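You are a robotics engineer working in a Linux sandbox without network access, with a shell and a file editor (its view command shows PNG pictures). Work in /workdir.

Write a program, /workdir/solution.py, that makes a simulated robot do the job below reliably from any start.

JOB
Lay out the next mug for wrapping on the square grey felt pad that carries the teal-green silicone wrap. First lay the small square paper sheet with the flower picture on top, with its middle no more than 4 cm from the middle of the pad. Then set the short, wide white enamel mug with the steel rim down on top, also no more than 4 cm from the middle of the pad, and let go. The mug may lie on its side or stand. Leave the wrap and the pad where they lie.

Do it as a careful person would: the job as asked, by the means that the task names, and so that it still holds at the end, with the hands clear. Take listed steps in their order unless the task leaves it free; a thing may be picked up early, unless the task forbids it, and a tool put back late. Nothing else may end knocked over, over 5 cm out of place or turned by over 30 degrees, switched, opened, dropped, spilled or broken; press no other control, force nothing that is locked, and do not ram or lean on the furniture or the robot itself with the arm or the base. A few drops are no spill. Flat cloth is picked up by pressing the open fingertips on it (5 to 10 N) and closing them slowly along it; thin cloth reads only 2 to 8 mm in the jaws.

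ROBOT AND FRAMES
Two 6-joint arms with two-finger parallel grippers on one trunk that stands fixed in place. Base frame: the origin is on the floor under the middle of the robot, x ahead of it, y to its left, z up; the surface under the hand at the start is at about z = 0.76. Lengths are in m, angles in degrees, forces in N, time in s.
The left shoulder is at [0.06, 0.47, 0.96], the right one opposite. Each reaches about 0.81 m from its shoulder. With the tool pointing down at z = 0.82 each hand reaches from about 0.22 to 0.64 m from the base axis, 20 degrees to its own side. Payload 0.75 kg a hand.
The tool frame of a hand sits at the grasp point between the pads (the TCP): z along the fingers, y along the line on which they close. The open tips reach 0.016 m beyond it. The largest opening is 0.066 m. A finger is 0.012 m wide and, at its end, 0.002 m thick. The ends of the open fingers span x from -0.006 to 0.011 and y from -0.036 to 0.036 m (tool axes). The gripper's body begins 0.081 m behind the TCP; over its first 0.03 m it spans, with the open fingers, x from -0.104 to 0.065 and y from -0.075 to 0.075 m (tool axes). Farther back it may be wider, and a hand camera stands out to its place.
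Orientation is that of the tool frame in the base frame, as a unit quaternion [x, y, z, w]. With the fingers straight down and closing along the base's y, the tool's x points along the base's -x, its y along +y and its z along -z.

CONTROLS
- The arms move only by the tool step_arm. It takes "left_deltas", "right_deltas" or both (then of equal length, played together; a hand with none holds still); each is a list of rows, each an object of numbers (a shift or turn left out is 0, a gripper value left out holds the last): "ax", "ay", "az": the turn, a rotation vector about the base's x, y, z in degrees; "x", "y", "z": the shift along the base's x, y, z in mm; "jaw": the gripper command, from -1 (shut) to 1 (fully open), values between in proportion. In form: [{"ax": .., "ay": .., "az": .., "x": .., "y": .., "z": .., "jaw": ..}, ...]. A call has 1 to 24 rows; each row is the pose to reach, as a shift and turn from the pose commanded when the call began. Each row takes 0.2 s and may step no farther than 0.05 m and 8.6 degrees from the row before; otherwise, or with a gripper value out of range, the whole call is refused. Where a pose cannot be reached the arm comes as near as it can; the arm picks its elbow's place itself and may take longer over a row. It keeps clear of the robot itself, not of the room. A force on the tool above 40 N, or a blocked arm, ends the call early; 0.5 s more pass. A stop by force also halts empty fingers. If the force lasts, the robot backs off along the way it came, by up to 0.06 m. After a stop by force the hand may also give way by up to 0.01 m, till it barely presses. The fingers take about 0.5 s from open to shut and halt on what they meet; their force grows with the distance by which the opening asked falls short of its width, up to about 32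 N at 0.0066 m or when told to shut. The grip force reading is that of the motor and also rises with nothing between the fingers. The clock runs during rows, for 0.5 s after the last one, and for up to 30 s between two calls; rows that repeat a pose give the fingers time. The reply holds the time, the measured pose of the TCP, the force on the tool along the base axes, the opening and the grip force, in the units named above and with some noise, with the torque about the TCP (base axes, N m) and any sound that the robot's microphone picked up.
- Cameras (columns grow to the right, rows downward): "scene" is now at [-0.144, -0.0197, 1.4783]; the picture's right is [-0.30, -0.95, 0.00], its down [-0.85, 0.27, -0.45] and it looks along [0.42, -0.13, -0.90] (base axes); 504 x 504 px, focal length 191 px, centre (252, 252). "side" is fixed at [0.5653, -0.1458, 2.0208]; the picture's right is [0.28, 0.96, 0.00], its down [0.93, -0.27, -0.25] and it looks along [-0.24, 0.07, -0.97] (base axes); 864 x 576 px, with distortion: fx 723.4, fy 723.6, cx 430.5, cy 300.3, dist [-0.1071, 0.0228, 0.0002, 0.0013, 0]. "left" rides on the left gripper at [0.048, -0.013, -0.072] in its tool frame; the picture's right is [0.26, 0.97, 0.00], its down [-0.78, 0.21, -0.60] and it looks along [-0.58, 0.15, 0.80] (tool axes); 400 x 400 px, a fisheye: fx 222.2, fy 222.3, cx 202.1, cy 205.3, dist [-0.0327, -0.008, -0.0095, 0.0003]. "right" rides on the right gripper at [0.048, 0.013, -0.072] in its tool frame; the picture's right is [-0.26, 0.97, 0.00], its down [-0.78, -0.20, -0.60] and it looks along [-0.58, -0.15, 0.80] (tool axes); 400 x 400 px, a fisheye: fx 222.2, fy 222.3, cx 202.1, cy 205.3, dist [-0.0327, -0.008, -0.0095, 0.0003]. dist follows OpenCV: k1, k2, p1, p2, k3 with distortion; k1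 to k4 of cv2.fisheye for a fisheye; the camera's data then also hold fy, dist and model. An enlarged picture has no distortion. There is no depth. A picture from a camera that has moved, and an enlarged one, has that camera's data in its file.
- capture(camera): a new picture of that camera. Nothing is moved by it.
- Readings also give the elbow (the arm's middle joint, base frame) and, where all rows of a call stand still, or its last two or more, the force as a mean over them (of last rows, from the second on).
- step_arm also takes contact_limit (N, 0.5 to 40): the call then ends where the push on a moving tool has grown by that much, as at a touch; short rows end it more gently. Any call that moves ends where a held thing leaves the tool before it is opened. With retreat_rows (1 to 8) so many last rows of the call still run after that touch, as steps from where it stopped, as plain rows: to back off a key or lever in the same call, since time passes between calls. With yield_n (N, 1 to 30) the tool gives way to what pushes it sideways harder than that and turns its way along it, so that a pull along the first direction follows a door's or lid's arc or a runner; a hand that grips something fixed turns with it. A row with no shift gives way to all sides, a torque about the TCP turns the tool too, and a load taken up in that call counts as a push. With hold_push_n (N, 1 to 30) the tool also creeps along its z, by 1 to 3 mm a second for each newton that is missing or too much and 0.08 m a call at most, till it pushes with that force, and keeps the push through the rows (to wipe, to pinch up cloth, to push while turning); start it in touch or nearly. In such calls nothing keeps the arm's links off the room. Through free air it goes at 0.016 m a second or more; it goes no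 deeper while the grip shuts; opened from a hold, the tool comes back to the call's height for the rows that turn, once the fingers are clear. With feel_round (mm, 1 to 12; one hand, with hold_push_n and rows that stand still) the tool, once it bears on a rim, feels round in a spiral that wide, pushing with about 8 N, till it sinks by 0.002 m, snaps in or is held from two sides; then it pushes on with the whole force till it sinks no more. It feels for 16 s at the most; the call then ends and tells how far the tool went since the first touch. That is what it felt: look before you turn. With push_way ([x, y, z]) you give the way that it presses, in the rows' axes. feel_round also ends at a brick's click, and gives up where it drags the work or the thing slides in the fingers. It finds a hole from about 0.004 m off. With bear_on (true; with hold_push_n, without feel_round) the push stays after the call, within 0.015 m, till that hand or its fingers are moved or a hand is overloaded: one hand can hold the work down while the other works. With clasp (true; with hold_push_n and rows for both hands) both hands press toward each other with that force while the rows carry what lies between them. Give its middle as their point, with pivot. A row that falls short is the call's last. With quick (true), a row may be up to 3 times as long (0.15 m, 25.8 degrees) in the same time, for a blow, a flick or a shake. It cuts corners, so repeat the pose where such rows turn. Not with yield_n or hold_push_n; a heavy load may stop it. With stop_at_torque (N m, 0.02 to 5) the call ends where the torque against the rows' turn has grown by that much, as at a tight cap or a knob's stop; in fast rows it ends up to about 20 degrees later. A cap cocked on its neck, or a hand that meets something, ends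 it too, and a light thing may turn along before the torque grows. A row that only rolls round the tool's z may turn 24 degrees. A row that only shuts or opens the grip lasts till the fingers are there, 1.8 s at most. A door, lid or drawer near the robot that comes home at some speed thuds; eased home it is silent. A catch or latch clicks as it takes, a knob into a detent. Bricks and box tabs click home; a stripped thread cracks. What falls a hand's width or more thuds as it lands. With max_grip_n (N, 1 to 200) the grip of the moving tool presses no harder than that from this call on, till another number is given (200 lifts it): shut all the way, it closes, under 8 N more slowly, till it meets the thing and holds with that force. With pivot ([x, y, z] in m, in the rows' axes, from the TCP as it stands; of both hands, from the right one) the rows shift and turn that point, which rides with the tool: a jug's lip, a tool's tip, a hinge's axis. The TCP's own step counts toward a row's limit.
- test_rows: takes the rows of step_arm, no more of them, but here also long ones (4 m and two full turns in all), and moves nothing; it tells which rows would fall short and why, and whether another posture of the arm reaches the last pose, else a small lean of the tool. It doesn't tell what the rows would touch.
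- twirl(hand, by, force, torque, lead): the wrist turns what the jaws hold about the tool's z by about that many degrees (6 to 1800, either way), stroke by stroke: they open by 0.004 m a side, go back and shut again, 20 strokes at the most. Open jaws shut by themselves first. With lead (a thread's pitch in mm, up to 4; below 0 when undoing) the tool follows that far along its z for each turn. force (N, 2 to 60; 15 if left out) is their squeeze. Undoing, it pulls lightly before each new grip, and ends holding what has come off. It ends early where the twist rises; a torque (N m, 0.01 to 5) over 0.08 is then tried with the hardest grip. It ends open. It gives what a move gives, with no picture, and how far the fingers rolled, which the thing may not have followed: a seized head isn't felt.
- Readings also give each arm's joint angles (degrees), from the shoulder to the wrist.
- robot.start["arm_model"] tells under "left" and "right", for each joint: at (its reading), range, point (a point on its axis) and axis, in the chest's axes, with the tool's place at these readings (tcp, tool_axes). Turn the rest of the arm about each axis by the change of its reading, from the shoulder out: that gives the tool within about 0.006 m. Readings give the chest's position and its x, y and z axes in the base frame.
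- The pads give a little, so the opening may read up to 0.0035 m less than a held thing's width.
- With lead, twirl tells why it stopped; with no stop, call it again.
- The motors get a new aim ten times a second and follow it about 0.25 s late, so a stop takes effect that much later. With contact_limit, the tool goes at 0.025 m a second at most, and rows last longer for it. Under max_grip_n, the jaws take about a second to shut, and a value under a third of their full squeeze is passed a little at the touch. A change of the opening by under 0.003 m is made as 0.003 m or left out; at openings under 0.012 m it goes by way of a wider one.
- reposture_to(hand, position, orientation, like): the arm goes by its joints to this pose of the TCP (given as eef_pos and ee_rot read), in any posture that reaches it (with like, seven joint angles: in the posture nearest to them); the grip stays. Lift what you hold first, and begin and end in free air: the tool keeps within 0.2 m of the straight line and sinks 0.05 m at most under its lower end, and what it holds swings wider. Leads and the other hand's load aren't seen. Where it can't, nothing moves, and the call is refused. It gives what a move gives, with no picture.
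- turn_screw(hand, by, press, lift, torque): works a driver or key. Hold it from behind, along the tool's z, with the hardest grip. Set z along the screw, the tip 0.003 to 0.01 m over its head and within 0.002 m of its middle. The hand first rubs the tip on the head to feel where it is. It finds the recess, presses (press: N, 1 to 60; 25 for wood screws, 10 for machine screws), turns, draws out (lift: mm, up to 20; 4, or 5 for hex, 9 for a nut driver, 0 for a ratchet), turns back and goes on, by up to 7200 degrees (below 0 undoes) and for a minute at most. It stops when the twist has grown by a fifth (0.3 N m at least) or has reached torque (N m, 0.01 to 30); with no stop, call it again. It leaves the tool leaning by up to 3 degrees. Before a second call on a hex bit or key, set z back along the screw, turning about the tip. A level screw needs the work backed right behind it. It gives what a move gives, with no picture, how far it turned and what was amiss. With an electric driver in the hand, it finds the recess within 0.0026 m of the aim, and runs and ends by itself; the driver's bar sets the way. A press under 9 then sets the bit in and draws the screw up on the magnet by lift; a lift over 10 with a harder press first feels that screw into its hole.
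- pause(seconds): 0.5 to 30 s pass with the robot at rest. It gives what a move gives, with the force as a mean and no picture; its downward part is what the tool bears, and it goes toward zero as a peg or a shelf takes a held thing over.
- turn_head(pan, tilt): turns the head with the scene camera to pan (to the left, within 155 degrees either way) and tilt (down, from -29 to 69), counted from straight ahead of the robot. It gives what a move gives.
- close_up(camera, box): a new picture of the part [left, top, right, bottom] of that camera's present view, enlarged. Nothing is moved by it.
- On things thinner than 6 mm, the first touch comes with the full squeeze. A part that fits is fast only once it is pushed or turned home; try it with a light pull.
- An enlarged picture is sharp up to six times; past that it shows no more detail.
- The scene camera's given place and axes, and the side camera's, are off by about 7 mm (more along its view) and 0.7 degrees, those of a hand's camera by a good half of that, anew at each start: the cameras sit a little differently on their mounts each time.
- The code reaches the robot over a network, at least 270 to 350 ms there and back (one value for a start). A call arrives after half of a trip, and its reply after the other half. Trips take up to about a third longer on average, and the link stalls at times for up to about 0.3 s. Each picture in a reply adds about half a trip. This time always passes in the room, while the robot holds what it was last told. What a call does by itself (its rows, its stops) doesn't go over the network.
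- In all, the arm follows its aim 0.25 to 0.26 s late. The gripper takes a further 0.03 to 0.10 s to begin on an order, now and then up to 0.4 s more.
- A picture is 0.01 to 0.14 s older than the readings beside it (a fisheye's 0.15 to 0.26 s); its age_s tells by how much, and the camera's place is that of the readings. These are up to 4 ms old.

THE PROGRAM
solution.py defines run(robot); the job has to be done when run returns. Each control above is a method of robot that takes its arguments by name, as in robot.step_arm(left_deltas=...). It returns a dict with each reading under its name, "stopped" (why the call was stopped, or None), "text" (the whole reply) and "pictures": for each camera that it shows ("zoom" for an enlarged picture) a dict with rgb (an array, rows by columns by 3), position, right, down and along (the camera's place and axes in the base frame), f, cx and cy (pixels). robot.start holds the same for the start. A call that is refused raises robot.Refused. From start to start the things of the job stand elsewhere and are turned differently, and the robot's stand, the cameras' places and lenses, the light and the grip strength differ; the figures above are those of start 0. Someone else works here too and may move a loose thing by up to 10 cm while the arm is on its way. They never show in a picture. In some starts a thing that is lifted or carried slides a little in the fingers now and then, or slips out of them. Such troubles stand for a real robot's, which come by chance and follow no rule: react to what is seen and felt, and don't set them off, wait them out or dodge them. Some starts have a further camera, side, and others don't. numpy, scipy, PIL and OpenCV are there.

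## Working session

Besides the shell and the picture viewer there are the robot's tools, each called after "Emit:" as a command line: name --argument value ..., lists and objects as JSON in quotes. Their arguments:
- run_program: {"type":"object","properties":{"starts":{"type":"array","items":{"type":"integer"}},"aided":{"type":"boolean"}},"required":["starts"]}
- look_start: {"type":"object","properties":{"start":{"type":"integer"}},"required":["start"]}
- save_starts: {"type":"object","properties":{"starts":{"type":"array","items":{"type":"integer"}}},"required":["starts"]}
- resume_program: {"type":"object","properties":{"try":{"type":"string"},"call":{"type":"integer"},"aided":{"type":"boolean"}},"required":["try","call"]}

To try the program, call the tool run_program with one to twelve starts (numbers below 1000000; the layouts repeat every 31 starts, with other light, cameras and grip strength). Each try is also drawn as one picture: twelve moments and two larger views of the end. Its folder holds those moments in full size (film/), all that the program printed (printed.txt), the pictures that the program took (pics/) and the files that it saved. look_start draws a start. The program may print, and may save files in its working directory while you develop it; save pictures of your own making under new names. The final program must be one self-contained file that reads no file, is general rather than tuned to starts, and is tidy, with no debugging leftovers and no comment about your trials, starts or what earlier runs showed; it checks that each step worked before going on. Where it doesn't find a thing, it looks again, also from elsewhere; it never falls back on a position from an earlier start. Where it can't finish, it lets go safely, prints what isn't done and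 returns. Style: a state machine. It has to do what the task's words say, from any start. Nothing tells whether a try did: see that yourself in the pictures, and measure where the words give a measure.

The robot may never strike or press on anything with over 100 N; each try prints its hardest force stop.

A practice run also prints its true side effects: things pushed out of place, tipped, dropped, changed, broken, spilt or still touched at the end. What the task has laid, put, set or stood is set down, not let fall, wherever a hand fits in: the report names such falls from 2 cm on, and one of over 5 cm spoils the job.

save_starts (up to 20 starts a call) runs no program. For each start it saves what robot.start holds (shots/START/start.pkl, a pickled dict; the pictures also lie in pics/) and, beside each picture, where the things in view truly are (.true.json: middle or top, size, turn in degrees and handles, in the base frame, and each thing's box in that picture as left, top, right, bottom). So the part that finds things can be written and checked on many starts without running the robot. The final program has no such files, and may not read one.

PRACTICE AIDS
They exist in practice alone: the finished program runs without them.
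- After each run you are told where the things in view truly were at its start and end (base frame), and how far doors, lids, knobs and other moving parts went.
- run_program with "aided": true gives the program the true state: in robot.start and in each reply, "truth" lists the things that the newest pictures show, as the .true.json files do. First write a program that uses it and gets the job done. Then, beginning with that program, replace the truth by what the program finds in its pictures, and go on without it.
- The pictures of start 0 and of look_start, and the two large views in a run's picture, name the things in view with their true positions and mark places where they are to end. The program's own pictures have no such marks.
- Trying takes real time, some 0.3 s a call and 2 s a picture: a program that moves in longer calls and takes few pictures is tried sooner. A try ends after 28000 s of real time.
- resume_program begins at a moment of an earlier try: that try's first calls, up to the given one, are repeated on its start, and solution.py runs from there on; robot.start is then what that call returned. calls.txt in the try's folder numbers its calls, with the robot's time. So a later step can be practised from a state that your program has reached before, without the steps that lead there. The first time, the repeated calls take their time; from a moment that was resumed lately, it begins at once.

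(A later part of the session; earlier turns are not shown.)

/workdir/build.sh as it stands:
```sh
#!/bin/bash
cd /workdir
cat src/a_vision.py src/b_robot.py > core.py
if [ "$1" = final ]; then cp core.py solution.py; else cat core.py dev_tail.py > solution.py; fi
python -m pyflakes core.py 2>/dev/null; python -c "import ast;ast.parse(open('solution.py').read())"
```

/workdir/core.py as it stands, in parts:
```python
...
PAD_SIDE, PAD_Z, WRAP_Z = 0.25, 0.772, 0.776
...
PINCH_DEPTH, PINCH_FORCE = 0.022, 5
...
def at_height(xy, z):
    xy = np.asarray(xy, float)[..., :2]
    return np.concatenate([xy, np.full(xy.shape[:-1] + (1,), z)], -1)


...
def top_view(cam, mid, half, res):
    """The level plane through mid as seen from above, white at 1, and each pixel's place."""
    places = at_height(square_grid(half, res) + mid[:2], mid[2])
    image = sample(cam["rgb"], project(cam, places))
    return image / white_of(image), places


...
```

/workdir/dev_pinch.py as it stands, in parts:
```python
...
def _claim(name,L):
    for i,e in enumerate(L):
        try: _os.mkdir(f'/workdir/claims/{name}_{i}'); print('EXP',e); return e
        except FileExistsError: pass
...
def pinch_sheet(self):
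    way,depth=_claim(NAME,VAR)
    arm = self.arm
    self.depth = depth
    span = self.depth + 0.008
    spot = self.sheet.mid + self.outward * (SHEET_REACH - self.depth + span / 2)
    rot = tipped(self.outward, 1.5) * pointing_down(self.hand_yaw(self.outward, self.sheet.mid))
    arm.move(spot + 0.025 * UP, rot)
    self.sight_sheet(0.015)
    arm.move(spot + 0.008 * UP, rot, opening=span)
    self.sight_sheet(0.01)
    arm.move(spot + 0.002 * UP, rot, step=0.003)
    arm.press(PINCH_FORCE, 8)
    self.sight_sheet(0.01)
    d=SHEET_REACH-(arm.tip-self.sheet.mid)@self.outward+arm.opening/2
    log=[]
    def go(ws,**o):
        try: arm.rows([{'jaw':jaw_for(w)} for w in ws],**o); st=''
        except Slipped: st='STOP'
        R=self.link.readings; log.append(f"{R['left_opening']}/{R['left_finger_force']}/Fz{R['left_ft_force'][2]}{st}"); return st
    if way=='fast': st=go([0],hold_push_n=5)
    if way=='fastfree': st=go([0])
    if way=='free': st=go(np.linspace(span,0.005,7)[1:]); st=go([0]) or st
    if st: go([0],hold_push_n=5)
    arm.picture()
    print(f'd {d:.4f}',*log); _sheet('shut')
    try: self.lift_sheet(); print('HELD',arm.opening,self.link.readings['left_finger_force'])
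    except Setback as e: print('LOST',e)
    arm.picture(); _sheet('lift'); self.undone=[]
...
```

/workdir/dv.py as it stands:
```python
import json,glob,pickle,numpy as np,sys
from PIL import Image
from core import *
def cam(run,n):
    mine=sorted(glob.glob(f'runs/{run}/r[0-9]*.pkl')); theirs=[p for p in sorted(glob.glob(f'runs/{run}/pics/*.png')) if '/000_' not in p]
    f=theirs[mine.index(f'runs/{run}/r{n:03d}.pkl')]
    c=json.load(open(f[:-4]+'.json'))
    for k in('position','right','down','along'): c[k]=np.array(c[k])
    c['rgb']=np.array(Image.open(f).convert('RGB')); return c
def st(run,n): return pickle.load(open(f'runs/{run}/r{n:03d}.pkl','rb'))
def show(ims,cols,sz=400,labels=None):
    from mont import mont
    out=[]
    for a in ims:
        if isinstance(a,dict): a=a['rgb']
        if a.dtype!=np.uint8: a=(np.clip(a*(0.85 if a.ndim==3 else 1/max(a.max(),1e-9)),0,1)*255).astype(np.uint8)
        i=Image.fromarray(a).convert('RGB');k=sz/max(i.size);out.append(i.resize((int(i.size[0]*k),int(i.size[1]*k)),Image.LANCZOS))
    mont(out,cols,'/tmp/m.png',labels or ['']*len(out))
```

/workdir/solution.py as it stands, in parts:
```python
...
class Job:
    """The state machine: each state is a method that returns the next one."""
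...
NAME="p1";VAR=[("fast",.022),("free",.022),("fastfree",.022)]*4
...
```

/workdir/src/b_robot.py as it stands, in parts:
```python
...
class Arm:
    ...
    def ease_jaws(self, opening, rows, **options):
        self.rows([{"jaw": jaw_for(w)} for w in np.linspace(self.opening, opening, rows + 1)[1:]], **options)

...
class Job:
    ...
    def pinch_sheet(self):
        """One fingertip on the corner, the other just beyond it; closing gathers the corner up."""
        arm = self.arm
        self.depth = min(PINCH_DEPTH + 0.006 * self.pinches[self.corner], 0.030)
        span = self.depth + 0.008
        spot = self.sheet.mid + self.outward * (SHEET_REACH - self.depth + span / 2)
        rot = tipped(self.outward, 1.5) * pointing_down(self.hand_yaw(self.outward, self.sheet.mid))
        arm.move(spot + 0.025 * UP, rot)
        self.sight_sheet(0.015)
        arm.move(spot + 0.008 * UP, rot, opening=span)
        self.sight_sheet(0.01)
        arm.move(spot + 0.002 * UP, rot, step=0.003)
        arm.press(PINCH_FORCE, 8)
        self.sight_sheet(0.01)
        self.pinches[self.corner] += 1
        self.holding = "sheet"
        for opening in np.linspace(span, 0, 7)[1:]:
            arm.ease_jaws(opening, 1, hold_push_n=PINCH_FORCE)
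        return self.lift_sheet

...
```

Emit:
run_program --starts '[1015,1016,1017,1018,1019,1020,1021,1022,1023]' --aided true

```text
start 1015: the program ran to its end; ended at 35 s after 26 calls; force stops 0; side effects: transfer coaster is still touched; picture: runs/018_start1015/film.png
truly, at the start (base frame, m): coaster transfer sheet middle [0.4, 0.21, 0.761], its own corners [[0.447, 0.262, 0.762], [0.453, 0.163, 0.761], [0.353, 0.157, 0.762], [0.348, 0.257, 0.762]], 100% lying open; pressing pad middle [0.368, -0.033, 0.766], turned 83.0 degrees; enamel mug middle [0.364, -0.293, 0.799], turned 177.0 degrees; teal silicone wrap hasp middle [0.38, 0.077, 0.786], turned to 124.0 degrees (shut 0.0, open -80.0); teal silicone wrap latch bar middle [0.38, 0.077, 0.776], turned 84.0 degrees; teal silicone wrap hook bar middle [0.356, -0.147, 0.776], turned 84.0 degrees; teal silicone wrap middle [0.368, -0.033, 0.774], its own corners [[0.416, -0.143, 0.778], [0.438, 0.064, 0.778], [0.32, 0.077, 0.778], [0.298, -0.13, 0.778]], 100% lying open; butcher paper sheet middle [0.59, -0.216, 0.76], its own corners [[0.572, -0.067, 0.76], [0.47, -0.307, 0.761], [0.608, -0.365, 0.761], [0.71, -0.126, 0.76]], 100% lying open; tumbler lid middle [0.592, 0.088, 0.768], turned -70.0 degrees; trivet middle [0.63, -0.47, 0.769], turned -85.0 degrees; steel tumbler middle [0.739, 0.019, 0.802], turned -64.0 degrees; coaster blank middle [0.58, -0.62, 0.762], turned -84.0 degrees; basket release button middle [0.771, 0.181, 0.95], slid to -0.0 (shut 0.0, open 0.005); tumbler transfer paper middle [0.745, 0.016, 0.806], its own corners [[0.684, -0.033, 0.838], [0.7, -0.051, 0.806], [0.831, 0.022, 0.812], [0.813, 0.044, 0.839]], 30% lying open
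truly, at the end (base frame, m): coaster transfer sheet middle [0.385, 0.224, 0.86], its own corners [[0.428, 0.279, 0.854], [0.417, 0.191, 0.807], [0.34, 0.169, 0.866], [0.357, 0.251, 0.898]], 72% lying open; pressing pad middle [0.368, -0.033, 0.766], turned 83.0 degrees; enamel mug middle [0.364, -0.293, 0.799], turned 177.0 degrees; teal silicone wrap hasp middle [0.38, 0.077, 0.786], turned to 124.0 degrees (shut 0.0, open -80.0); teal silicone wrap latch bar middle [0.38, 0.077, 0.776], turned 84.0 degrees; teal silicone wrap middle [0.368, -0.033, 0.774], its own corners [[0.416, -0.143, 0.778], [0.438, 0.064, 0.778], [0.32, 0.077, 0.778], [0.298, -0.13, 0.778]], 100% lying open; tumbler lid middle [0.592, 0.088, 0.768], turned -70.0 degrees; coaster blank middle [0.58, -0.62, 0.762], turned -84.0 degrees; trivet middle [0.63, -0.47, 0.769], turned -85.0 degrees; basket release button middle [0.771, 0.181, 0.95], slid to -0.0 (shut 0.0, open 0.005); button guard middle [0.77, 0.18, 0.956], slid to 0.0 (shut 0.0, open 0.022); teal silicone wrap hook bar middle [0.356, -0.147, 0.776], turned 84.0 degrees; transfer sheet box middle [0.704, 0.491, 0.783], turned 43.0 degrees
truly, parts that move: teal silicone wrap hasp turns from 0 (shut) to -80 (open) degrees: 124 at the start, 124 to 124 on the way, 124 at the end; basket release button slides from 0 (shut) to 5 (open) mm: -0 at the start, -0 to -0 on the way, -0 at the end; tape drum turns from 0 (shut) to 360 (open) degrees: -0 at the start, -0 to -0 on the way, -0 at the end; button guard slides from 0 (shut) to 22 (open) mm: 0 at the start, 0 to 0 on the way, 0 at the end
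EXP ('free', 0.022)
d 0.0231 0.005/2.7/Fz7.1 0.0013/32.8/Fz6.7
shut [0.398, 0.216, 0.77] 1.0 [0, 19, 28, 0]
HELD 0.0011 32.8
lift [0.385, 0.223, 0.86] 0.72 [93, 46, 105, 137]
Done.

start 1016: the program ran to its end; ended at 35 s after 25 calls; force stops 0; side effects: transfer coaster is still touched; picture: runs/018_start1016/film.png
truly, at the start (base frame, m): coaster transfer sheet middle [0.45, 0.16, 0.761], its own corners [[0.497, 0.212, 0.762], [0.503, 0.113, 0.761], [0.403, 0.107, 0.762], [0.398, 0.207, 0.762]], 100% lying open; pressing pad middle [0.359, -0.056, 0.766], turned 96.0 degrees; enamel mug middle [0.444, -0.405, 0.799], turned 103.0 degrees; teal silicone wrap hasp middle [0.345, 0.053, 0.786], turned to 124.0 degrees (shut 0.0, open -80.0); teal silicone wrap latch bar middle [0.345, 0.054, 0.776], turned 97.0 degrees; teal silicone wrap middle [0.359, -0.056, 0.774], its own corners [[0.432, -0.151, 0.778], [0.404, 0.055, 0.778], [0.286, 0.039, 0.778], [0.314, -0.167, 0.778]], 100% lying open; teal silicone wrap hook bar middle [0.374, -0.17, 0.776], turned 98.0 degrees; tumbler lid middle [0.642, 0.038, 0.768], turned -70.0 degrees; butcher paper sheet middle [0.64, -0.266, 0.76], its own corners [[0.622, -0.117, 0.76], [0.52, -0.357, 0.761], [0.658, -0.415, 0.761], [0.76, -0.176, 0.76]], 100% lying open
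truly, at the end (base frame, m): coaster transfer sheet middle [0.437, 0.171, 0.872], its own corners [[0.484, 0.223, 0.869], [0.482, 0.128, 0.84], [0.393, 0.117, 0.883], [0.401, 0.204, 0.898]], 90% lying open; pressing pad middle [0.359, -0.056, 0.766], turned 96.0 degrees; enamel mug middle [0.444, -0.405, 0.799], turned 103.0 degrees; teal silicone wrap hasp middle [0.345, 0.053, 0.786], turned to 124.0 degrees (shut 0.0, open -80.0); teal silicone wrap latch bar middle [0.345, 0.054, 0.776], turned 97.0 degrees; teal silicone wrap middle [0.359, -0.056, 0.774], its own corners [[0.432, -0.151, 0.778], [0.404, 0.055, 0.778], [0.286, 0.039, 0.778], [0.314, -0.167, 0.778]], 100% lying open; tumbler lid middle [0.642, 0.038, 0.768], turned -70.0 degrees; teal silicone wrap hook bar middle [0.374, -0.17, 0.776], turned 98.0 degrees; coaster blank middle [0.63, -0.67, 0.762], turned -84.0 degrees; trivet middle [0.68, -0.52, 0.769], turned -85.0 degrees; basket release button middle [0.821, 0.131, 0.95], slid to -0.0 (shut 0.0, open 0.005); button guard middle [0.82, 0.13, 0.956], slid to 0.0 (shut 0.0, open 0.022); transfer sheet box middle [0.754, 0.441, 0.783], turned 43.0 degrees
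truly, parts that move: teal silicone wrap hasp turns from 0 (shut) to -80 (open) degrees: 124 at the start, 124 to 124 on the way, 124 at the end; tape drum turns from 0 (shut) to 360 (open) degrees: -0 at the start, -0 to -0 on the way, -0 at the end; air fryer drawer slides from 0 (shut) to 235 (open) mm: 0 at the start, 0 to 0 on the way, 0 at the end; basket release button slides from 0 (shut) to 5 (open) mm: -0 at the start, -0 to -0 on the way, -0 at the end; button guard slides from 0 (shut) to 22 (open) mm: 0 at the start, 0 to 0 on the way, 0 at the end
EXP ('fast', 0.022)
d 0.0230 0.0014/32.9/Fz8.7
shut [0.442, 0.164, 0.775] 0.99 [22, 27, 23, 0]
HELD 0.0014 32.7
lift [0.437, 0.171, 0.872] 0.9 [107, 78, 122, 137]
Done.

start 1017: the program ran to its end; ended at 32 s after 25 calls; force stops 0; side effects: transfer coaster is still touched; picture: runs/018_start1017/film.png
truly, at the start (base frame, m): coaster transfer sheet middle [0.45, 0.16, 0.761], its own corners [[0.497, 0.212, 0.762], [0.503, 0.113, 0.761], [0.403, 0.107, 0.762], [0.397, 0.207, 0.762]], 100% lying open; pressing pad middle [0.417, -0.065, 0.766], turned -106.0 degrees; enamel mug middle [0.318, -0.385, 0.799], turned 167.0 degrees; teal silicone wrap hasp middle [0.389, -0.172, 0.786], turned to 124.1 degrees (shut 0.0, open -80.0); teal silicone wrap latch bar middle [0.389, -0.172, 0.776], turned -104.0 degrees; teal silicone wrap middle [0.417, -0.065, 0.774], its own corners [[0.385, 0.05, 0.778], [0.333, -0.151, 0.778], [0.449, -0.181, 0.778], [0.501, 0.021, 0.778]], 100% lying open; teal silicone wrap hook bar middle [0.446, 0.046, 0.776], turned -104.0 degrees; butcher paper sheet middle [0.64, -0.266, 0.76], its own corners [[0.622, -0.117, 0.76], [0.52, -0.356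, 0.761], [0.659, -0.415, 0.761], [0.76, -0.176, 0.76]], 100% lying open; tumbler lid middle [0.642, 0.038, 0.768], turned -70.0 degrees
truly, at the end (base frame, m): coaster transfer sheet middle [0.439, 0.169, 0.866], its own corners [[0.488, 0.22, 0.87], [0.481, 0.131, 0.825], [0.391, 0.117, 0.866], [0.406, 0.199, 0.898]], 84% lying open; pressing pad middle [0.417, -0.065, 0.766], turned -106.0 degrees; enamel mug middle [0.318, -0.385, 0.799], turned 167.0 degrees; teal silicone wrap hook bar middle [0.446, 0.046, 0.776], turned -104.0 degrees; teal silicone wrap middle [0.417, -0.065, 0.774], its own corners [[0.385, 0.05, 0.778], [0.333, -0.151, 0.778], [0.449, -0.181, 0.778], [0.501, 0.021, 0.778]], 100% lying open; tumbler lid middle [0.642, 0.038, 0.768], turned -70.0 degrees; teal silicone wrap hasp middle [0.389, -0.172, 0.786], turned to 124.1 degrees (shut 0.0, open -80.0); teal silicone wrap latch bar middle [0.389, -0.172, 0.776], turned -104.0 degrees; basket release button middle [0.821, 0.131, 0.95], slid to -0.0 (shut 0.0, open 0.005); button guard middle [0.82, 0.13, 0.956], slid to 0.0 (shut 0.0, open 0.022); coaster blank middle [0.63, -0.67, 0.762], turned -84.0 degrees; trivet middle [0.68, -0.52, 0.769], turned -85.0 degrees; transfer sheet box middle [0.753, 0.441, 0.783], turned 43.0 degrees; air fryer drawer middle [0.853, 0.206, 0.864], slid to 0.0 (shut 0.0, open 0.235)
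truly, parts that move: teal silicone wrap hasp turns from 0 (shut) to -80 (open) degrees: 124.1 at the start, 124.1 to 124.1 on the way, 124.1 at the end; tape drum turns from 0 (shut) to 360 (open) degrees: -0 at the start, -0 to -0 on the way, -0 at the end; air fryer drawer slides from 0 (shut) to 235 (open) mm: 0 at the start, 0 to 0 on the way, 0 at the end; basket release button slides from 0 (shut) to 5 (open) mm: -0 at the start, -0 to -0 on the way, -0 at the end; button guard slides from 0 (shut) to 22 (open) mm: 0 at the start, 0 to 0 on the way, 0 at the end
EXP ('fastfree', 0.022)
d 0.0239 0.0014/24.4/Fz8.1
shut [0.443, 0.161, 0.762] 1.0 [8, 2, 1, 1]
HELD 0.0014 23.6
lift [0.439, 0.169, 0.866] 0.84 [109, 64, 105, 137]
Done.

start 1018: the program ran to its end; ended at 35 s after 27 calls; force stops 0; side effects: none; picture: runs/018_start1018/film.png
truly, at the start (base frame, m): coaster transfer sheet middle [0.45, 0.16, 0.761], its own corners [[0.497, 0.212, 0.762], [0.503, 0.113, 0.761], [0.403, 0.107, 0.762], [0.398, 0.207, 0.762]], 100% lying open; pressing pad middle [0.404, -0.061, 0.766], turned -90.0 degrees; enamel mug middle [0.434, -0.357, 0.799], turned 83.0 degrees; teal silicone wrap hasp middle [0.407, -0.171, 0.786], turned to 124.0 degrees (shut 0.0, open -80.0); teal silicone wrap hook bar middle [0.401, 0.053, 0.776], turned -89.0 degrees; teal silicone wrap latch bar middle [0.407, -0.172, 0.776], turned -89.0 degrees; teal silicone wrap middle [0.404, -0.061, 0.774], its own corners [[0.342, 0.041, 0.778], [0.347, -0.167, 0.778], [0.466, -0.164, 0.778], [0.461, 0.044, 0.778]], 100% lying open; butcher paper sheet middle [0.64, -0.266, 0.76], its own corners [[0.622, -0.117, 0.76], [0.52, -0.357, 0.761], [0.658, -0.415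, 0.761], [0.76, -0.176, 0.76]], 100% lying open; tumbler lid middle [0.642, 0.038, 0.768], turned -70.0 degrees
truly, at the end (base frame, m): coaster transfer sheet middle [0.457, 0.172, 0.761], its own corners [[0.49, 0.234, 0.762], [0.519, 0.139, 0.761], [0.423, 0.11, 0.762], [0.404, 0.202, 0.762]], 100% lying open; pressing pad middle [0.404, -0.061, 0.766], turned -90.0 degrees; enamel mug middle [0.434, -0.357, 0.799], turned 83.0 degrees; teal silicone wrap hook bar middle [0.401, 0.053, 0.776], turned -89.0 degrees; teal silicone wrap middle [0.404, -0.061, 0.774], its own corners [[0.342, 0.041, 0.778], [0.347, -0.167, 0.778], [0.466, -0.164, 0.778], [0.461, 0.044, 0.778]], 100% lying open; tumbler lid middle [0.642, 0.038, 0.768], turned -70.0 degrees; teal silicone wrap hasp middle [0.407, -0.171, 0.786], turned to 124.0 degrees (shut 0.0, open -80.0); teal silicone wrap latch bar middle [0.407, -0.172, 0.776], turned -89.0 degrees; basket release button middle [0.821, 0.131, 0.95], slid to -0.0 (shut 0.0, open 0.005); button guard middle [0.82, 0.13, 0.956], slid to 0.0 (shut 0.0, open 0.022); coaster blank middle [0.63, -0.67, 0.762], turned -84.0 degrees; trivet middle [0.68, -0.52, 0.769], turned -85.0 degrees; transfer sheet box middle [0.754, 0.441, 0.783], turned 43.0 degrees; air fryer drawer middle [0.853, 0.206, 0.864], slid to 0.0 (shut 0.0, open 0.235)
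truly, parts that move: teal silicone wrap hasp turns from 0 (shut) to -80 (open) degrees: 124 at the start, 124 to 124 on the way, 124 at the end; tape drum turns from 0 (shut) to 360 (open) degrees: -0 at the start, -0 to -0 on the way, -0 at the end; basket release button slides from 0 (shut) to 5 (open) mm: -0 at the start, -0 to -0 on the way, -0 at the end; button guard slides from 0 (shut) to 22 (open) mm: 0 at the start, 0 to 0 on the way, 0 at the end; air fryer drawer slides from 0 (shut) to 235 (open) mm: 0 at the start, 0 to 0 on the way, 0 at the end
EXP ('free', 0.022)
d 0.0268 0.006/0.1/Fz-0.4STOP 0.0/25.8/Fz1.2 0.0/26.3/Fz3.3
shut [0.46, 0.168, 0.761] 1.0 [1, 1, 1, -1]
LOST the sheet has stayed down
lift [0.457, 0.172, 0.761] 1.0 [1, 0, 1, 1]
Done.

start 1019: the program ran to its end; ended at 32 s after 25 calls; force stops 0; side effects: transfer coaster is still touched; picture: runs/018_start1019/film.png
truly, at the start (base frame, m): coaster transfer sheet middle [0.45, 0.21, 0.761], its own corners [[0.497, 0.262, 0.762], [0.503, 0.163, 0.761], [0.403, 0.157, 0.762], [0.398, 0.257, 0.762]], 100% lying open; pressing pad middle [0.36, 0.019, 0.766], turned 88.0 degrees; enamel mug middle [0.383, -0.308, 0.799], turned 51.0 degrees; teal silicone wrap hasp middle [0.362, 0.129, 0.786], turned to 124.0 degrees (shut 0.0, open -80.0); teal silicone wrap latch bar middle [0.362, 0.13, 0.776], turned 89.0 degrees; teal silicone wrap hook bar middle [0.357, -0.095, 0.776], turned 89.0 degrees; teal silicone wrap middle [0.36, 0.019, 0.774], its own corners [[0.417, -0.086, 0.778], [0.422, 0.122, 0.778], [0.303, 0.124, 0.778], [0.298, -0.084, 0.778]], 100% lying open; butcher paper sheet middle [0.64, -0.216, 0.76], its own corners [[0.622, -0.067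, 0.76], [0.52, -0.307, 0.761], [0.658, -0.365, 0.761], [0.76, -0.126, 0.76]], 100% lying open; tumbler lid middle [0.642, 0.088, 0.768], turned -70.0 degrees; button guard middle [0.82, 0.18, 0.956], slid to 0.0 (shut 0.0, open 0.022); basket release button middle [0.821, 0.181, 0.95], slid to -0.0 (shut 0.0, open 0.005)
truly, at the end (base frame, m): coaster transfer sheet middle [0.426, 0.227, 0.856], its own corners [[0.469, 0.282, 0.848], [0.452, 0.198, 0.796], [0.384, 0.171, 0.864], [0.401, 0.253, 0.901]], 60% lying open; pressing pad middle [0.36, 0.019, 0.766], turned 88.0 degrees; enamel mug middle [0.383, -0.308, 0.799], turned 51.0 degrees; teal silicone wrap hasp middle [0.362, 0.129, 0.786], turned to 124.0 degrees (shut 0.0, open -80.0); teal silicone wrap latch bar middle [0.362, 0.13, 0.776], turned 89.0 degrees; teal silicone wrap middle [0.36, 0.019, 0.774], its own corners [[0.417, -0.086, 0.778], [0.422, 0.122, 0.778], [0.303, 0.124, 0.778], [0.298, -0.084, 0.778]], 100% lying open; tumbler lid middle [0.642, 0.088, 0.768], turned -70.0 degrees; teal silicone wrap hook bar middle [0.357, -0.095, 0.776], turned 89.0 degrees; coaster blank middle [0.63, -0.62, 0.762], turned -84.0 degrees; trivet middle [0.68, -0.47, 0.769], turned -85.0 degrees; basket release button middle [0.821, 0.181, 0.95], slid to -0.0 (shut 0.0, open 0.005); button guard middle [0.82, 0.18, 0.956], slid to 0.0 (shut 0.0, open 0.022); transfer sheet box middle [0.754, 0.491, 0.783], turned 43.0 degrees
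truly, parts that move: teal silicone wrap hasp turns from 0 (shut) to -80 (open) degrees: 124 at the start, 124 to 124 on the way, 124 at the end; button guard slides from 0 (shut) to 22 (open) mm: 0 at the start, 0 to 0 on the way, 0 at the end; basket release button slides from 0 (shut) to 5 (open) mm: -0 at the start, -0 to -0 on the way, -0 at the end; tape drum turns from 0 (shut) to 360 (open) degrees: -0 at the start, -0 to -0 on the way, -0 at the end; air fryer drawer slides from 0 (shut) to 235 (open) mm: 0 at the start, 0 to 0 on the way, 0 at the end
EXP ('fastfree', 0.022)
d 0.0206 0.0011/33.1/Fz8.2
shut [0.445, 0.215, 0.761] 1.0 [3, 0, 1, -1]
HELD 0.0011 32.5
lift [0.426, 0.227, 0.856] 0.61 [87, 36, 104, 140]
Done.

start 1020: the program ran to its end; ended at 32 s after 25 calls; force stops 0; side effects: transfer coaster is still touched; picture: runs/018_start1020/film.png
truly, at the start (base frame, m): coaster transfer sheet middle [0.45, 0.21, 0.761], its own corners [[0.497, 0.262, 0.762], [0.503, 0.163, 0.761], [0.403, 0.157, 0.762], [0.398, 0.257, 0.762]], 100% lying open; pressing pad middle [0.435, 0.003, 0.766], turned 97.0 degrees; enamel mug middle [0.368, -0.213, 0.799], turned -29.0 degrees; teal silicone wrap hasp middle [0.419, 0.112, 0.786], turned to 124.1 degrees (shut 0.0, open -80.0); teal silicone wrap latch bar middle [0.419, 0.113, 0.776], turned 99.0 degrees; teal silicone wrap hook bar middle [0.452, -0.11, 0.776], turned 99.0 degrees; teal silicone wrap middle [0.435, 0.003, 0.774], its own corners [[0.509, -0.091, 0.778], [0.478, 0.115, 0.778], [0.361, 0.097, 0.778], [0.392, -0.109, 0.778]], 100% lying open; tumbler lid middle [0.642, 0.088, 0.768], turned -70.0 degrees; butcher paper sheet middle [0.64, -0.216, 0.76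], its own corners [[0.622, -0.067, 0.76], [0.52, -0.307, 0.761], [0.658, -0.365, 0.761], [0.76, -0.126, 0.76]], 100% lying open; basket release button middle [0.821, 0.181, 0.95], slid to -0.0 (shut 0.0, open 0.005)
truly, at the end (base frame, m): coaster transfer sheet middle [0.431, 0.222, 0.859], its own corners [[0.479, 0.273, 0.853], [0.459, 0.188, 0.804], [0.382, 0.171, 0.865], [0.407, 0.25, 0.9]], 68% lying open; pressing pad middle [0.435, 0.003, 0.766], turned 97.0 degrees; enamel mug middle [0.368, -0.213, 0.799], turned -29.0 degrees; teal silicone wrap hasp middle [0.419, 0.112, 0.786], turned to 124.1 degrees (shut 0.0, open -80.0); teal silicone wrap latch bar middle [0.419, 0.113, 0.776], turned 99.0 degrees; teal silicone wrap middle [0.435, 0.003, 0.774], its own corners [[0.509, -0.091, 0.778], [0.478, 0.115, 0.778], [0.361, 0.097, 0.778], [0.392, -0.109, 0.778]], 100% lying open; tumbler lid middle [0.642, 0.088, 0.768], turned -70.0 degrees; teal silicone wrap hook bar middle [0.452, -0.11, 0.776], turned 99.0 degrees; coaster blank middle [0.63, -0.62, 0.762], turned -84.0 degrees; basket release button middle [0.821, 0.181, 0.95], slid to -0.0 (shut 0.0, open 0.005); button guard middle [0.82, 0.18, 0.956], slid to 0.0 (shut 0.0, open 0.022); trivet middle [0.68, -0.47, 0.769], turned -85.0 degrees; transfer sheet box middle [0.754, 0.491, 0.783], turned 43.0 degrees; air fryer drawer middle [0.853, 0.256, 0.864], slid to 0.0 (shut 0.0, open 0.235)
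truly, parts that move: teal silicone wrap hasp turns from 0 (shut) to -80 (open) degrees: 124.1 at the start, 124.1 to 124.1 on the way, 124.1 at the end; basket release button slides from 0 (shut) to 5 (open) mm: -0 at the start, -0 to -0 on the way, -0 at the end; tape drum turns from 0 (shut) to 360 (open) degrees: -0 at the start, -0 to -0 on the way, -0 at the end; air fryer drawer slides from 0 (shut) to 235 (open) mm: 0 at the start, 0 to 0 on the way, 0 at the end; button guard slides from 0 (shut) to 22 (open) mm: 0 at the start, 0 to 0 on the way, 0 at the end
EXP ('fastfree', 0.022)
d 0.0250 0.0013/32.7/Fz6.9
shut [0.439, 0.207, 0.77] 1.0 [25, 21, 2, 1]
HELD 0.0013 32.8
lift [0.43, 0.222, 0.859] 0.67 [92, 43, 104, 139]
Done.

start 1021: the program ran to its end; ended at 37 s after 27 calls; force stops 0; side effects: transfer coaster is still touched; picture: runs/018_start1021/film.png
truly, at the start (base frame, m): coaster transfer sheet middle [0.4, 0.16, 0.761], its own corners [[0.447, 0.212, 0.762], [0.453, 0.113, 0.761], [0.353, 0.107, 0.762], [0.348, 0.207, 0.762]], 100% lying open; pressing pad middle [0.368, -0.044, 0.766], turned 96.0 degrees; enamel mug middle [0.321, -0.249, 0.799], turned 171.0 degrees; teal silicone wrap hook bar middle [0.381, -0.158, 0.776], turned 97.0 degrees; teal silicone wrap hasp middle [0.355, 0.065, 0.786], turned to 124.1 degrees (shut 0.0, open -80.0); teal silicone wrap latch bar middle [0.355, 0.066, 0.776], turned 97.0 degrees; teal silicone wrap middle [0.368, -0.044, 0.774], its own corners [[0.439, -0.14, 0.778], [0.415, 0.066, 0.778], [0.297, 0.052, 0.778], [0.321, -0.154, 0.778]], 100% lying open; butcher paper sheet middle [0.59, -0.266, 0.76], its own corners [[0.572, -0.117, 0.76], [0.47, -0.357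, 0.761], [0.608, -0.415, 0.761], [0.71, -0.176, 0.76]], 100% lying open; tumbler lid middle [0.592, 0.038, 0.768], turned -70.0 degrees; basket release button middle [0.771, 0.131, 0.95], slid to -0.0 (shut 0.0, open 0.005)
truly, at the end (base frame, m): coaster transfer sheet middle [0.385, 0.168, 0.863], its own corners [[0.434, 0.219, 0.861], [0.423, 0.129, 0.819], [0.339, 0.115, 0.871], [0.356, 0.198, 0.898]], 81% lying open; pressing pad middle [0.368, -0.044, 0.766], turned 96.0 degrees; enamel mug middle [0.321, -0.249, 0.799], turned 171.0 degrees; teal silicone wrap hasp middle [0.355, 0.065, 0.786], turned to 124.1 degrees (shut 0.0, open -80.0); teal silicone wrap latch bar middle [0.355, 0.066, 0.776], turned 97.0 degrees; teal silicone wrap middle [0.368, -0.044, 0.774], its own corners [[0.439, -0.14, 0.778], [0.415, 0.066, 0.778], [0.297, 0.052, 0.778], [0.321, -0.154, 0.778]], 100% lying open; tumbler lid middle [0.592, 0.038, 0.768], turned -70.0 degrees; trivet middle [0.63, -0.52, 0.769], turned -85.0 degrees; teal silicone wrap hook bar middle [0.381, -0.158, 0.776], turned 97.0 degrees; coaster blank middle [0.58, -0.67, 0.762], turned -84.0 degrees; basket release button middle [0.771, 0.131, 0.95], slid to -0.0 (shut 0.0, open 0.005); button guard middle [0.77, 0.13, 0.956], slid to 0.0 (shut 0.0, open 0.022); transfer sheet box middle [0.704, 0.441, 0.783], turned 43.0 degrees; butcher paper sheet middle [0.59, -0.266, 0.76], its own corners [[0.572, -0.117, 0.76], [0.47, -0.357, 0.761], [0.608, -0.415, 0.761], [0.71, -0.176, 0.76]], 100% lying open
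truly, parts that move: teal silicone wrap hasp turns from 0 (shut) to -80 (open) degrees: 124.1 at the start, 124.1 to 124.1 on the way, 124.1 at the end; basket release button slides from 0 (shut) to 5 (open) mm: -0 at the start, -0 to -0 on the way, -0 at the end; tape drum turns from 0 (shut) to 360 (open) degrees: -0 at the start, -0 to -0 on the way, -0 at the end; air fryer drawer slides from 0 (shut) to 235 (open) mm: 0 at the start, 0 to 0 on the way, 0 at the end; button guard slides from 0 (shut) to 22 (open) mm: 0 at the start, 0 to 0 on the way, 0 at the end
EXP ('free', 0.022)
d 0.0248 0.0047/0.0/Fz1.6STOP 0.0015/30.4/Fz2.9 0.0015/29.8/Fz2.8
shut [0.394, 0.164, 0.761] 1.0 [1, 1, 0, 0]
HELD 0.0015 29.8
lift [0.385, 0.168, 0.864] 0.81 [100, 59, 110, 137]
Done.

start 1022: the program ran to its end; ended at 33 s after 25 calls; force stops 0; side effects: transfer coaster is still touched; picture: runs/018_start1022/film.png
truly, at the start (base frame, m): coaster transfer sheet middle [0.45, 0.21, 0.761], its own corners [[0.497, 0.262, 0.762], [0.503, 0.163, 0.761], [0.403, 0.157, 0.762], [0.398, 0.257, 0.762]], 100% lying open; pressing pad middle [0.387, -0.007, 0.766], turned 164.0 degrees; enamel mug middle [0.328, -0.326, 0.799], turned -62.0 degrees; teal silicone wrap hook bar middle [0.498, -0.036, 0.776], turned 165.0 degrees; teal silicone wrap hasp middle [0.28, 0.021, 0.786], turned to 124.1 degrees (shut 0.0, open -80.0); teal silicone wrap middle [0.387, -0.007, 0.774], its own corners [[0.503, 0.024, 0.778], [0.301, 0.077, 0.778], [0.271, -0.038, 0.778], [0.472, -0.091, 0.778]], 100% lying open; teal silicone wrap latch bar middle [0.28, 0.021, 0.776], turned 165.0 degrees; butcher paper sheet middle [0.64, -0.216, 0.76], its own corners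 [[0.622, -0.067, 0.76], [0.52, -0.307, 0.761], [0.658, -0.365, 0.761], [0.76, -0.126, 0.76]], 100% lying open; trivet middle [0.68, -0.47, 0.769], turned -85.0 degrees; tumbler lid middle [0.642, 0.088, 0.768], turned -70.0 degrees
truly, at the end (base frame, m): coaster transfer sheet middle [0.428, 0.227, 0.849], its own corners [[0.472, 0.282, 0.841], [0.454, 0.198, 0.791], [0.386, 0.171, 0.859], [0.403, 0.254, 0.894]], 62% lying open; pressing pad middle [0.387, -0.007, 0.766], turned 164.0 degrees; enamel mug middle [0.328, -0.326, 0.799], turned -62.0 degrees; teal silicone wrap hasp middle [0.28, 0.021, 0.786], turned to 124.1 degrees (shut 0.0, open -80.0); teal silicone wrap latch bar middle [0.28, 0.021, 0.776], turned 165.0 degrees; teal silicone wrap middle [0.387, -0.007, 0.774], its own corners [[0.503, 0.024, 0.778], [0.301, 0.077, 0.778], [0.271, -0.038, 0.778], [0.472, -0.091, 0.778]], 100% lying open; tumbler lid middle [0.642, 0.088, 0.768], turned -70.0 degrees; teal silicone wrap hook bar middle [0.498, -0.036, 0.776], turned 165.0 degrees; coaster blank middle [0.63, -0.62, 0.762], turned -84.0 degrees; basket release button middle [0.821, 0.181, 0.95], slid to -0.0 (shut 0.0, open 0.005); button guard middle [0.82, 0.18, 0.956], slid to 0.0 (shut 0.0, open 0.022); trivet middle [0.68, -0.47, 0.769], turned -85.0 degrees; transfer sheet box middle [0.754, 0.491, 0.783], turned 43.0 degrees; tape dispenser middle [0.684, 0.588, 0.801], turned 43.0 degrees
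truly, parts that move: teal silicone wrap hasp turns from 0 (shut) to -80 (open) degrees: 124.1 at the start, 124.1 to 124.1 on the way, 124.1 at the end; tape drum turns from 0 (shut) to 360 (open) degrees: -0 at the start, -0 to -0 on the way, -0 at the end; air fryer drawer slides from 0 (shut) to 235 (open) mm: 0 at the start, 0 to 0 on the way, 0 at the end; basket release button slides from 0 (shut) to 5 (open) mm: -0 at the start, -0 to -0 on the way, -0 at the end; button guard slides from 0 (shut) to 22 (open) mm: 0 at the start, 0 to 0 on the way, 0 at the end
EXP ('fast', 0.022)
d 0.0189 0.001/32.8/Fz12.3
shut [0.445, 0.214, 0.761] 1.0 [1, 1, 1, -1]
HELD 0.001 33.3
lift [0.429, 0.227, 0.85] 0.63 [80, 31, 98, 133]
Done.

start 1023: the program ran to its end; ended at 32 s after 25 calls; force stops 0; side effects: transfer coaster is still touched; picture: runs/018_start1023/film.png
truly, at the start (base frame, m): coaster transfer sheet middle [0.4, 0.21, 0.761], its own corners [[0.447, 0.262, 0.762], [0.453, 0.163, 0.761], [0.353, 0.157, 0.762], [0.348, 0.257, 0.762]], 100% lying open; pressing pad middle [0.35, -0.013, 0.766], turned 14.0 degrees; enamel mug middle [0.294, -0.311, 0.799], turned -162.0 degrees; teal silicone wrap hook bar middle [0.24, -0.044, 0.776], turned 15.0 degrees; teal silicone wrap hasp middle [0.456, 0.016, 0.786], turned to 124.1 degrees (shut 0.0, open -80.0); teal silicone wrap middle [0.35, -0.013, 0.774], its own corners [[0.266, -0.098, 0.778], [0.466, -0.043, 0.778], [0.435, 0.072, 0.778], [0.234, 0.017, 0.778]], 100% lying open; teal silicone wrap latch bar middle [0.457, 0.016, 0.776], turned 15.0 degrees; tumbler lid middle [0.592, 0.088, 0.768], turned -70.0 degrees; button guard middle [0.77, 0.18, 0.956], slid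 to 0.0 (shut 0.0, open 0.022); basket release button middle [0.771, 0.181, 0.95], slid to -0.0 (shut 0.0, open 0.005); butcher paper sheet middle [0.59, -0.216, 0.76], its own corners [[0.572, -0.067, 0.76], [0.47, -0.307, 0.761], [0.608, -0.365, 0.761], [0.71, -0.126, 0.76]], 100% lying open; air fryer timer dial middle [0.797, 0.242, 1.045], turned to 0.0 degrees (shut 0.0, open 300.0); steel tumbler middle [0.739, 0.019, 0.802], turned -64.0 degrees; air fryer drawer middle [0.803, 0.256, 0.864], slid to 0.0 (shut 0.0, open 0.235); tumbler transfer paper middle [0.745, 0.016, 0.806], its own corners [[0.684, -0.033, 0.838], [0.7, -0.051, 0.806], [0.831, 0.022, 0.812], [0.813, 0.044, 0.839]], 30% lying open; air fryer temperature dial middle [0.819, 0.289, 1.066], turned to 0.0 degrees (shut 0.0, open 240.0)
truly, at the end (base frame, m): coaster transfer sheet middle [0.386, 0.223, 0.862], its own corners [[0.43, 0.278, 0.859], [0.423, 0.19, 0.812], [0.342, 0.167, 0.865], [0.355, 0.25, 0.896]], 76% lying open; pressing pad middle [0.35, -0.013, 0.766], turned 14.0 degrees; enamel mug middle [0.294, -0.311, 0.799], turned -162.0 degrees; teal silicone wrap hasp middle [0.456, 0.016, 0.786], turned to 124.1 degrees (shut 0.0, open -80.0); teal silicone wrap latch bar middle [0.457, 0.016, 0.776], turned 15.0 degrees; teal silicone wrap middle [0.35, -0.013, 0.774], its own corners [[0.266, -0.098, 0.778], [0.466, -0.043, 0.778], [0.435, 0.072, 0.778], [0.234, 0.017, 0.778]], 100% lying open; tumbler lid middle [0.592, 0.088, 0.768], turned -70.0 degrees; teal silicone wrap hook bar middle [0.24, -0.044, 0.776], turned 15.0 degrees; coaster blank middle [0.58, -0.62, 0.762], turned -84.0 degrees; trivet middle [0.63, -0.47, 0.769], turned -85.0 degrees; basket release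 button middle [0.771, 0.181, 0.95], slid to -0.0 (shut 0.0, open 0.005); button guard middle [0.77, 0.18, 0.956], slid to 0.0 (shut 0.0, open 0.022); transfer sheet box middle [0.704, 0.491, 0.783], turned 43.0 degrees
truly, parts that move: teal silicone wrap hasp turns from 0 (shut) to -80 (open) degrees: 124.1 at the start, 124.1 to 124.1 on the way, 124.1 at the end; button guard slides from 0 (shut) to 22 (open) mm: 0 at the start, 0 to 0 on the way, 0 at the end; basket release button slides from 0 (shut) to 5 (open) mm: -0 at the start, -0 to -0 on the way, -0 at the end; air fryer timer dial turns from 0 (shut) to 300 (open) degrees: 0 at the start, 0 to 0 on the way, 0 at the end; air fryer drawer slides from 0 (shut) to 235 (open) mm: 0 at the start, 0 to 0 on the way, 0 at the end; air fryer temperature dial turns from 0 (shut) to 240 (open) degrees: 0 at the start, 0 to 0 on the way, 0 at the end; tape drum turns from 0 (shut) to 360 (open) degrees: -0 at the start, -0 to -0 on the way, -0 at the end
EXP ('fast', 0.022)
d 0.0239 0.0013/32.7/Fz9.2
shut [0.399, 0.217, 0.768] 1.0 [0, 14, 25, 0]
HELD 0.0013 33.1
lift [0.386, 0.222, 0.862] 0.76 [98, 51, 105, 135]
Done.
```

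```bash
cd /workdir && python - <<'E'
s=open('src/b_robot.py').read()
old="""        for opening in np.linspace(span, 0, 7)[1:]:
            arm.ease_jaws(opening, 1, hold_push_n=PINCH_FORCE)
"""
new="""        arm.ease_jaws(0, 1, hold_push_n=PINCH_FORCE)
"""
assert old in s
s=s.replace(old,new)
open('src/b_robot.py','w').write(s)
E
awk '/carry_mug/{f=1} f' runs/017_start15/log.txt | head -48 | cut -c1-200
```

```text
* lift_mug -> carry_mug 5.9s 
  77 t105.4 close_up scene S [0.357, -0.021, 0.777] [23, 14, 25, 16] 0.97 M [0.427, -0.337, 0.84] -38.0 1 P [0.355, -0.034, 0.766]
* find_pad -> ([0.352, -0.026, 0.776], 90.0000) 0.4s 
  78 t109.8 right n10 {'x': 57.5, 'y': 177.3, 'z': 1.5, 'az': 1.7}  -> [0.4559, -0.1867, 0.8737] F [-14.7, -11.1, -2.4] op 0.0022 32.9  
  79 t110.8 right n1 {'x': -5.0, 'y': 1.5, 'z': -7.3, 'ax': -0.1, 'ay': 2.0, 'az': 0.3}  -> [0.4519, -0.1855, 0.8664] F [-16.0, -12.3, -2.1] op 0.0022 32.9  
  80 t110.8 capture right S [0.357, -0.021, 0.777] [23, 14, 25, 16] 0.97 M [0.483, -0.159, 0.841] -36.0 1 P [0.355, -0.034, 0.766]
* rim_from_hand -> [0.4723, -0.1518, 0.8846] 0.1s 
* check_hold -> None 1.0s [-0.0032, 0.0392, -0.0269]
  81 t114.2 right n10 {'x': -126.6, 'y': 129.5, 'z': -0.3, 'ax': 0.3}  -> [0.326, -0.0565, 0.8668] F [-11.3, -16.7, -2.6] op 0.0022 32.8  
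  82 t114.2 capture right S [0.357, -0.021, 0.777] [23, 14, 25, 16] 0.97 M [0.356, -0.028, 0.836] -35.0 3 P [0.355, -0.034, 0.766]
* rim_from_hand -> [0.3464, -0.0215, 0.8784] 0.1s 
* check_hold -> None 1.2s [-0.0028, 0.0404, -0.0201]
* carry_mug -> set_mug 16.1s 
  83 t116.2 right n3 {'z': -14.0}  -> [0.3279, -0.0533, 0.8569] F [0.7, 2.4, 4.6] op 0.0022 32.8  
  84 t118.3 right n6 {} {'hold_push_n': 3} -> [0.3284, -0.0522, 0.8464] F [2.2, 2.5, 5.8] op 0.0022 33.0  
  85 t120.3 right n6 {} {'hold_push_n': 3} -> [0.3283, -0.0523, 0.8459] F [2.7, 3.6, 7.5] op 0.0022 33.4  
  86 t122.7 right n6 {'jaw': 0.1}  -> [0.3279, -0.0533, 0.8431] F [-0.8, -2.3, 3.4] op 0.0354 0.0  
  87 t124.8 right n6 {'z': 70.0}  -> [0.3257, -0.056, 0.8925] F [-0.8, -1.8, -8.5] op 0.0354 0.1  
* set_mug -> survey 21.0s 
  88 t126.0 right n2 {'z': 62.5}  -> [0.3269, -0.0538, 0.9538] F [-1.5, -1.9, -9.0] op 0.0354 0.0  
  89 t129.6 right n14 {'x': -2.4, 'y': -466.2, 'z': 61.2, 'ax': 1.3, 'ay': -0.2, 'az': 33.4, 'jaw': 1.0}  -> [0.3238, -0.5158, 1.0365] F [-9.2, 2.1, -8.5] op 0.066 0.1  
  90 t129.6 close_up scene S [0.357, -0.021, 0.776] [24, 15, 22, 13] 0.98 M [0.36, -0.028, 0.815] -38.0 5 P [0.355, -0.034, 0.766]
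* find_pad -> ([0.352, -0.026, 0.776], 90.0000) 0.5s 
  91 t129.6 close_up scene S [0.357, -0.021, 0.776] [24, 15, 22, 13] 0.98 M [0.36, -0.028, 0.815] -38.0 5 P [0.355, -0.034, 0.766]
* look_at_mug -> [0.3482, -0.0165, 0.853] 1.4s 
  92 t129.6 close_up scene S [0.357, -0.021, 0.776] [24, 15, 22, 13] 0.98 M [0.36, -0.028, 0.815] -38.0 5 P [0.355, -0.034, 0.766]
* sheet_under_mug -> None 0.1s 
  93 t129.6 close_up scene S [0.357, -0.021, 0.776] [24, 15, 22, 13] 0.98 M [0.36, -0.028, 0.815] -38.0 5 P [0.355, -0.034, 0.766]
* find -> None 0.1s 
  94 t129.6 close_up scene S [0.357, -0.021, 0.776] [24, 15, 22, 13] 0.98 M [0.36, -0.028, 0.815] -38.0 5 P [0.355, -0.034, 0.766]
* flower_spots -> () 0.1s 
  95 t129.6 close_up scene S [0.357, -0.021, 0.776] [24, 15, 22, 13] 0.98 M [0.36, -0.028, 0.815] -38.0 5 P [0.355, -0.034, 0.766]
* flower_spots -> ([0.24, -0.1967, 0.765]) 0.1s 
  96 t129.6 close_up scene S [0.357, -0.021, 0.776] [24, 15, 22, 13] 0.98 M [0.36, -0.028, 0.815] -38.0 5 P [0.355, -0.034, 0.766]
* find -> None 0.1s 
  98 t135.7 capture scene S [0.357, -0.021, 0.776] [24, 15, 22, 13] 0.98 M [0.36, -0.028, 0.815] -38.0 5 P [0.355, -0.034, 0.766]
  99 t135.7 close_up scene S [0.357, -0.021, 0.776] [24, 15, 22, 13] 0.98 M [0.36, -0.028, 0.815] -38.0 5 P [0.355, -0.034, 0.766]
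* flower_spots -> () 0.1s 
  100 t135.7 close_up scene S [0.357, -0.021, 0.776] [24, 15, 22, 13] 0.98 M [0.36, -0.028, 0.815] -38.0 5 P [0.355, -0.034, 0.766]
* flower_spots -> ([0.242, -0.1895, 0.765]) 0.1s 
  101 t135.7 close_up scene S [0.357, -0.021, 0.776] [24, 15, 22, 13] 0.98 M [0.36, -0.028, 0.815] -38.0 5 P [0.355, -0.034, 0.766]
* find -> None 0.1s 
  103 t140.0 capture scene S [0.357, -0.021, 0.776] [24, 15, 22, 13] 0.98 M [0.36, -0.028, 0.815] -38.0 5 P [0.355, -0.034, 0.766]
  104 t140.0 close_up scene S [0.357, -0.021, 0.776] [24, 15, 22, 13] 0.98 M [0.36, -0.028, 0.815] -38.0 5 P [0.355, -0.034, 0.766]
* flower_spots -> () 0.1s 
  105 t140.0 close_up scene S [0.357, -0.021, 0.776] [24, 15, 22, 13] 0.98 M [0.36, -0.028, 0.815] -38.0 5 P [0.355, -0.034, 0.766]
* flower_spots -> ([0.2359, -0.2027, 0.765]) 0.1s 
  106 t140.0 close_up scene S [0.357, -0.021, 0.776] [24, 15, 22, 13] 0.98 M [0.36, -0.028, 0.815] -38.0 5 P [0.355, -0.034, 0.766]
```

```bash
cd /workdir && ./build.sh && python - <<'E'
from dv import *
import re,glob
ims=[];lab=[]
for r in sorted(glob.glob('runs/017_*')):
    L=open(r+'/log.txt').read().split('\n')
    for i,l in enumerate(L):
        if l.startswith('* sheet_under_mug'):
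            n=int(L[i-1].split()[0]); c=cam(r[5:],n); s,T=st(r[5:],n)
            P=np.array(T['pressing pad']['centre'])
            ims.append(top_view(c,at_height(P,WRAP_Z),0.14,0.0007)[0][::-1,::-1]); lab.append(r[9:]+l[20:60]); break
show(ims,4,400,lab)
E
```

```text
(no output)
```

View /tmp/m.png

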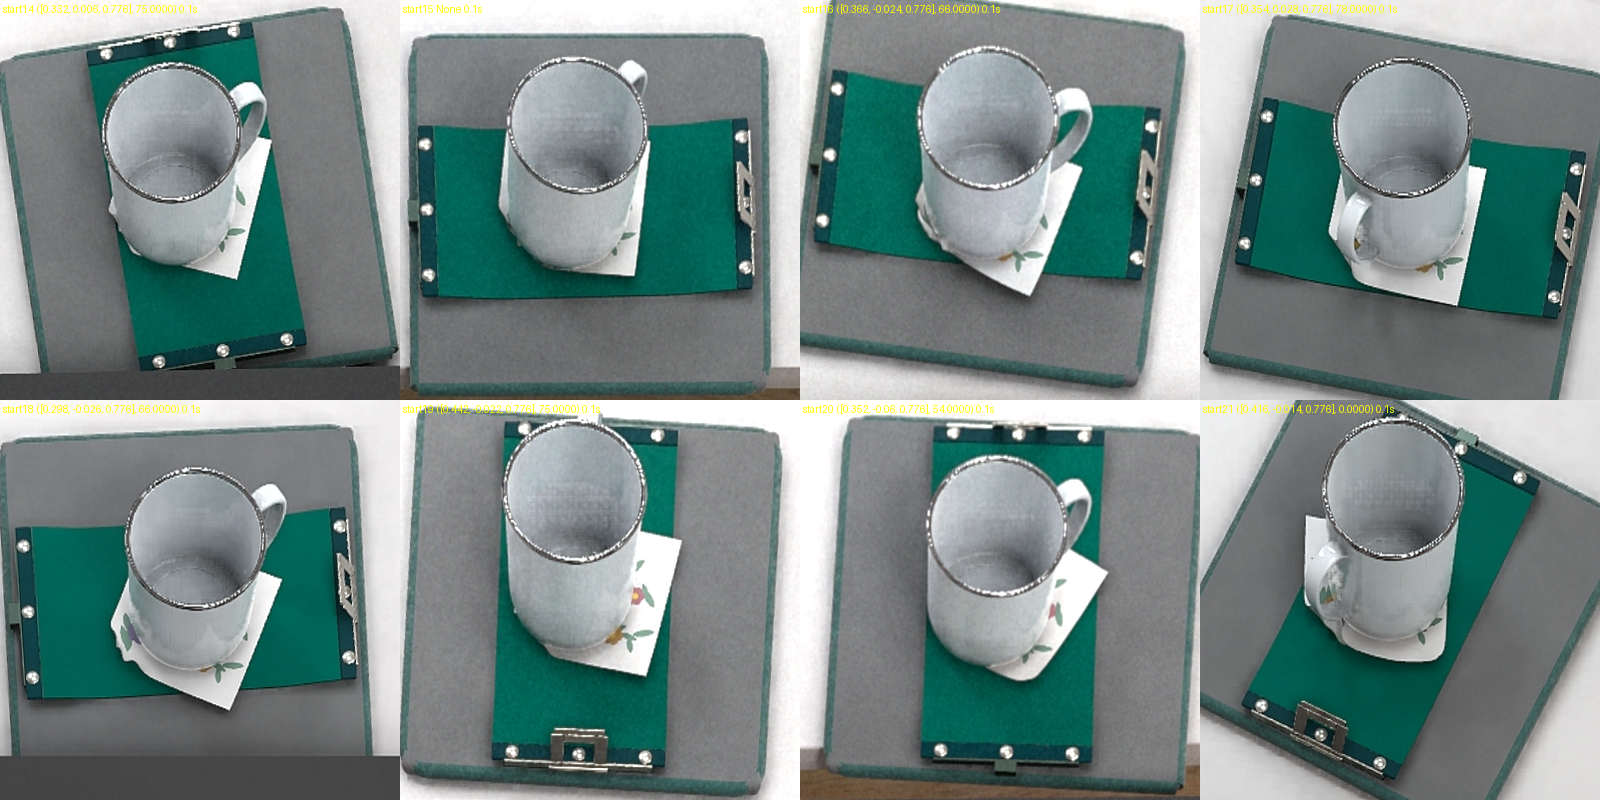

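```bash
cd /workdir && python - <<'E'
s=open('dev_pinch.py').read()
s=s.replace("    way,depth=_claim(NAME,VAR)\n","    way,depth,k=self._var\n")
s+='''
_ap=Job.approach_sheet
def approach_sheet(self):
    self._var=_claim(NAME,VAR); self.pinches=[9]*4; self.pinches[self._var[2]]=0
    return _ap(self)
Job.approach_sheet=approach_sheet
'''
open('dev_pinch.py','w').write(s)
E
./build.sh; (echo 'NAME="p2";VAR=[("fast",.022,0),("fast",.022,2),("fast",.028,0),("fast",.028,2),("fast",.017,0),("fast",.017,1)]'; cat dev_pinch.py) >> solution.py
```

```text
(no output)
```

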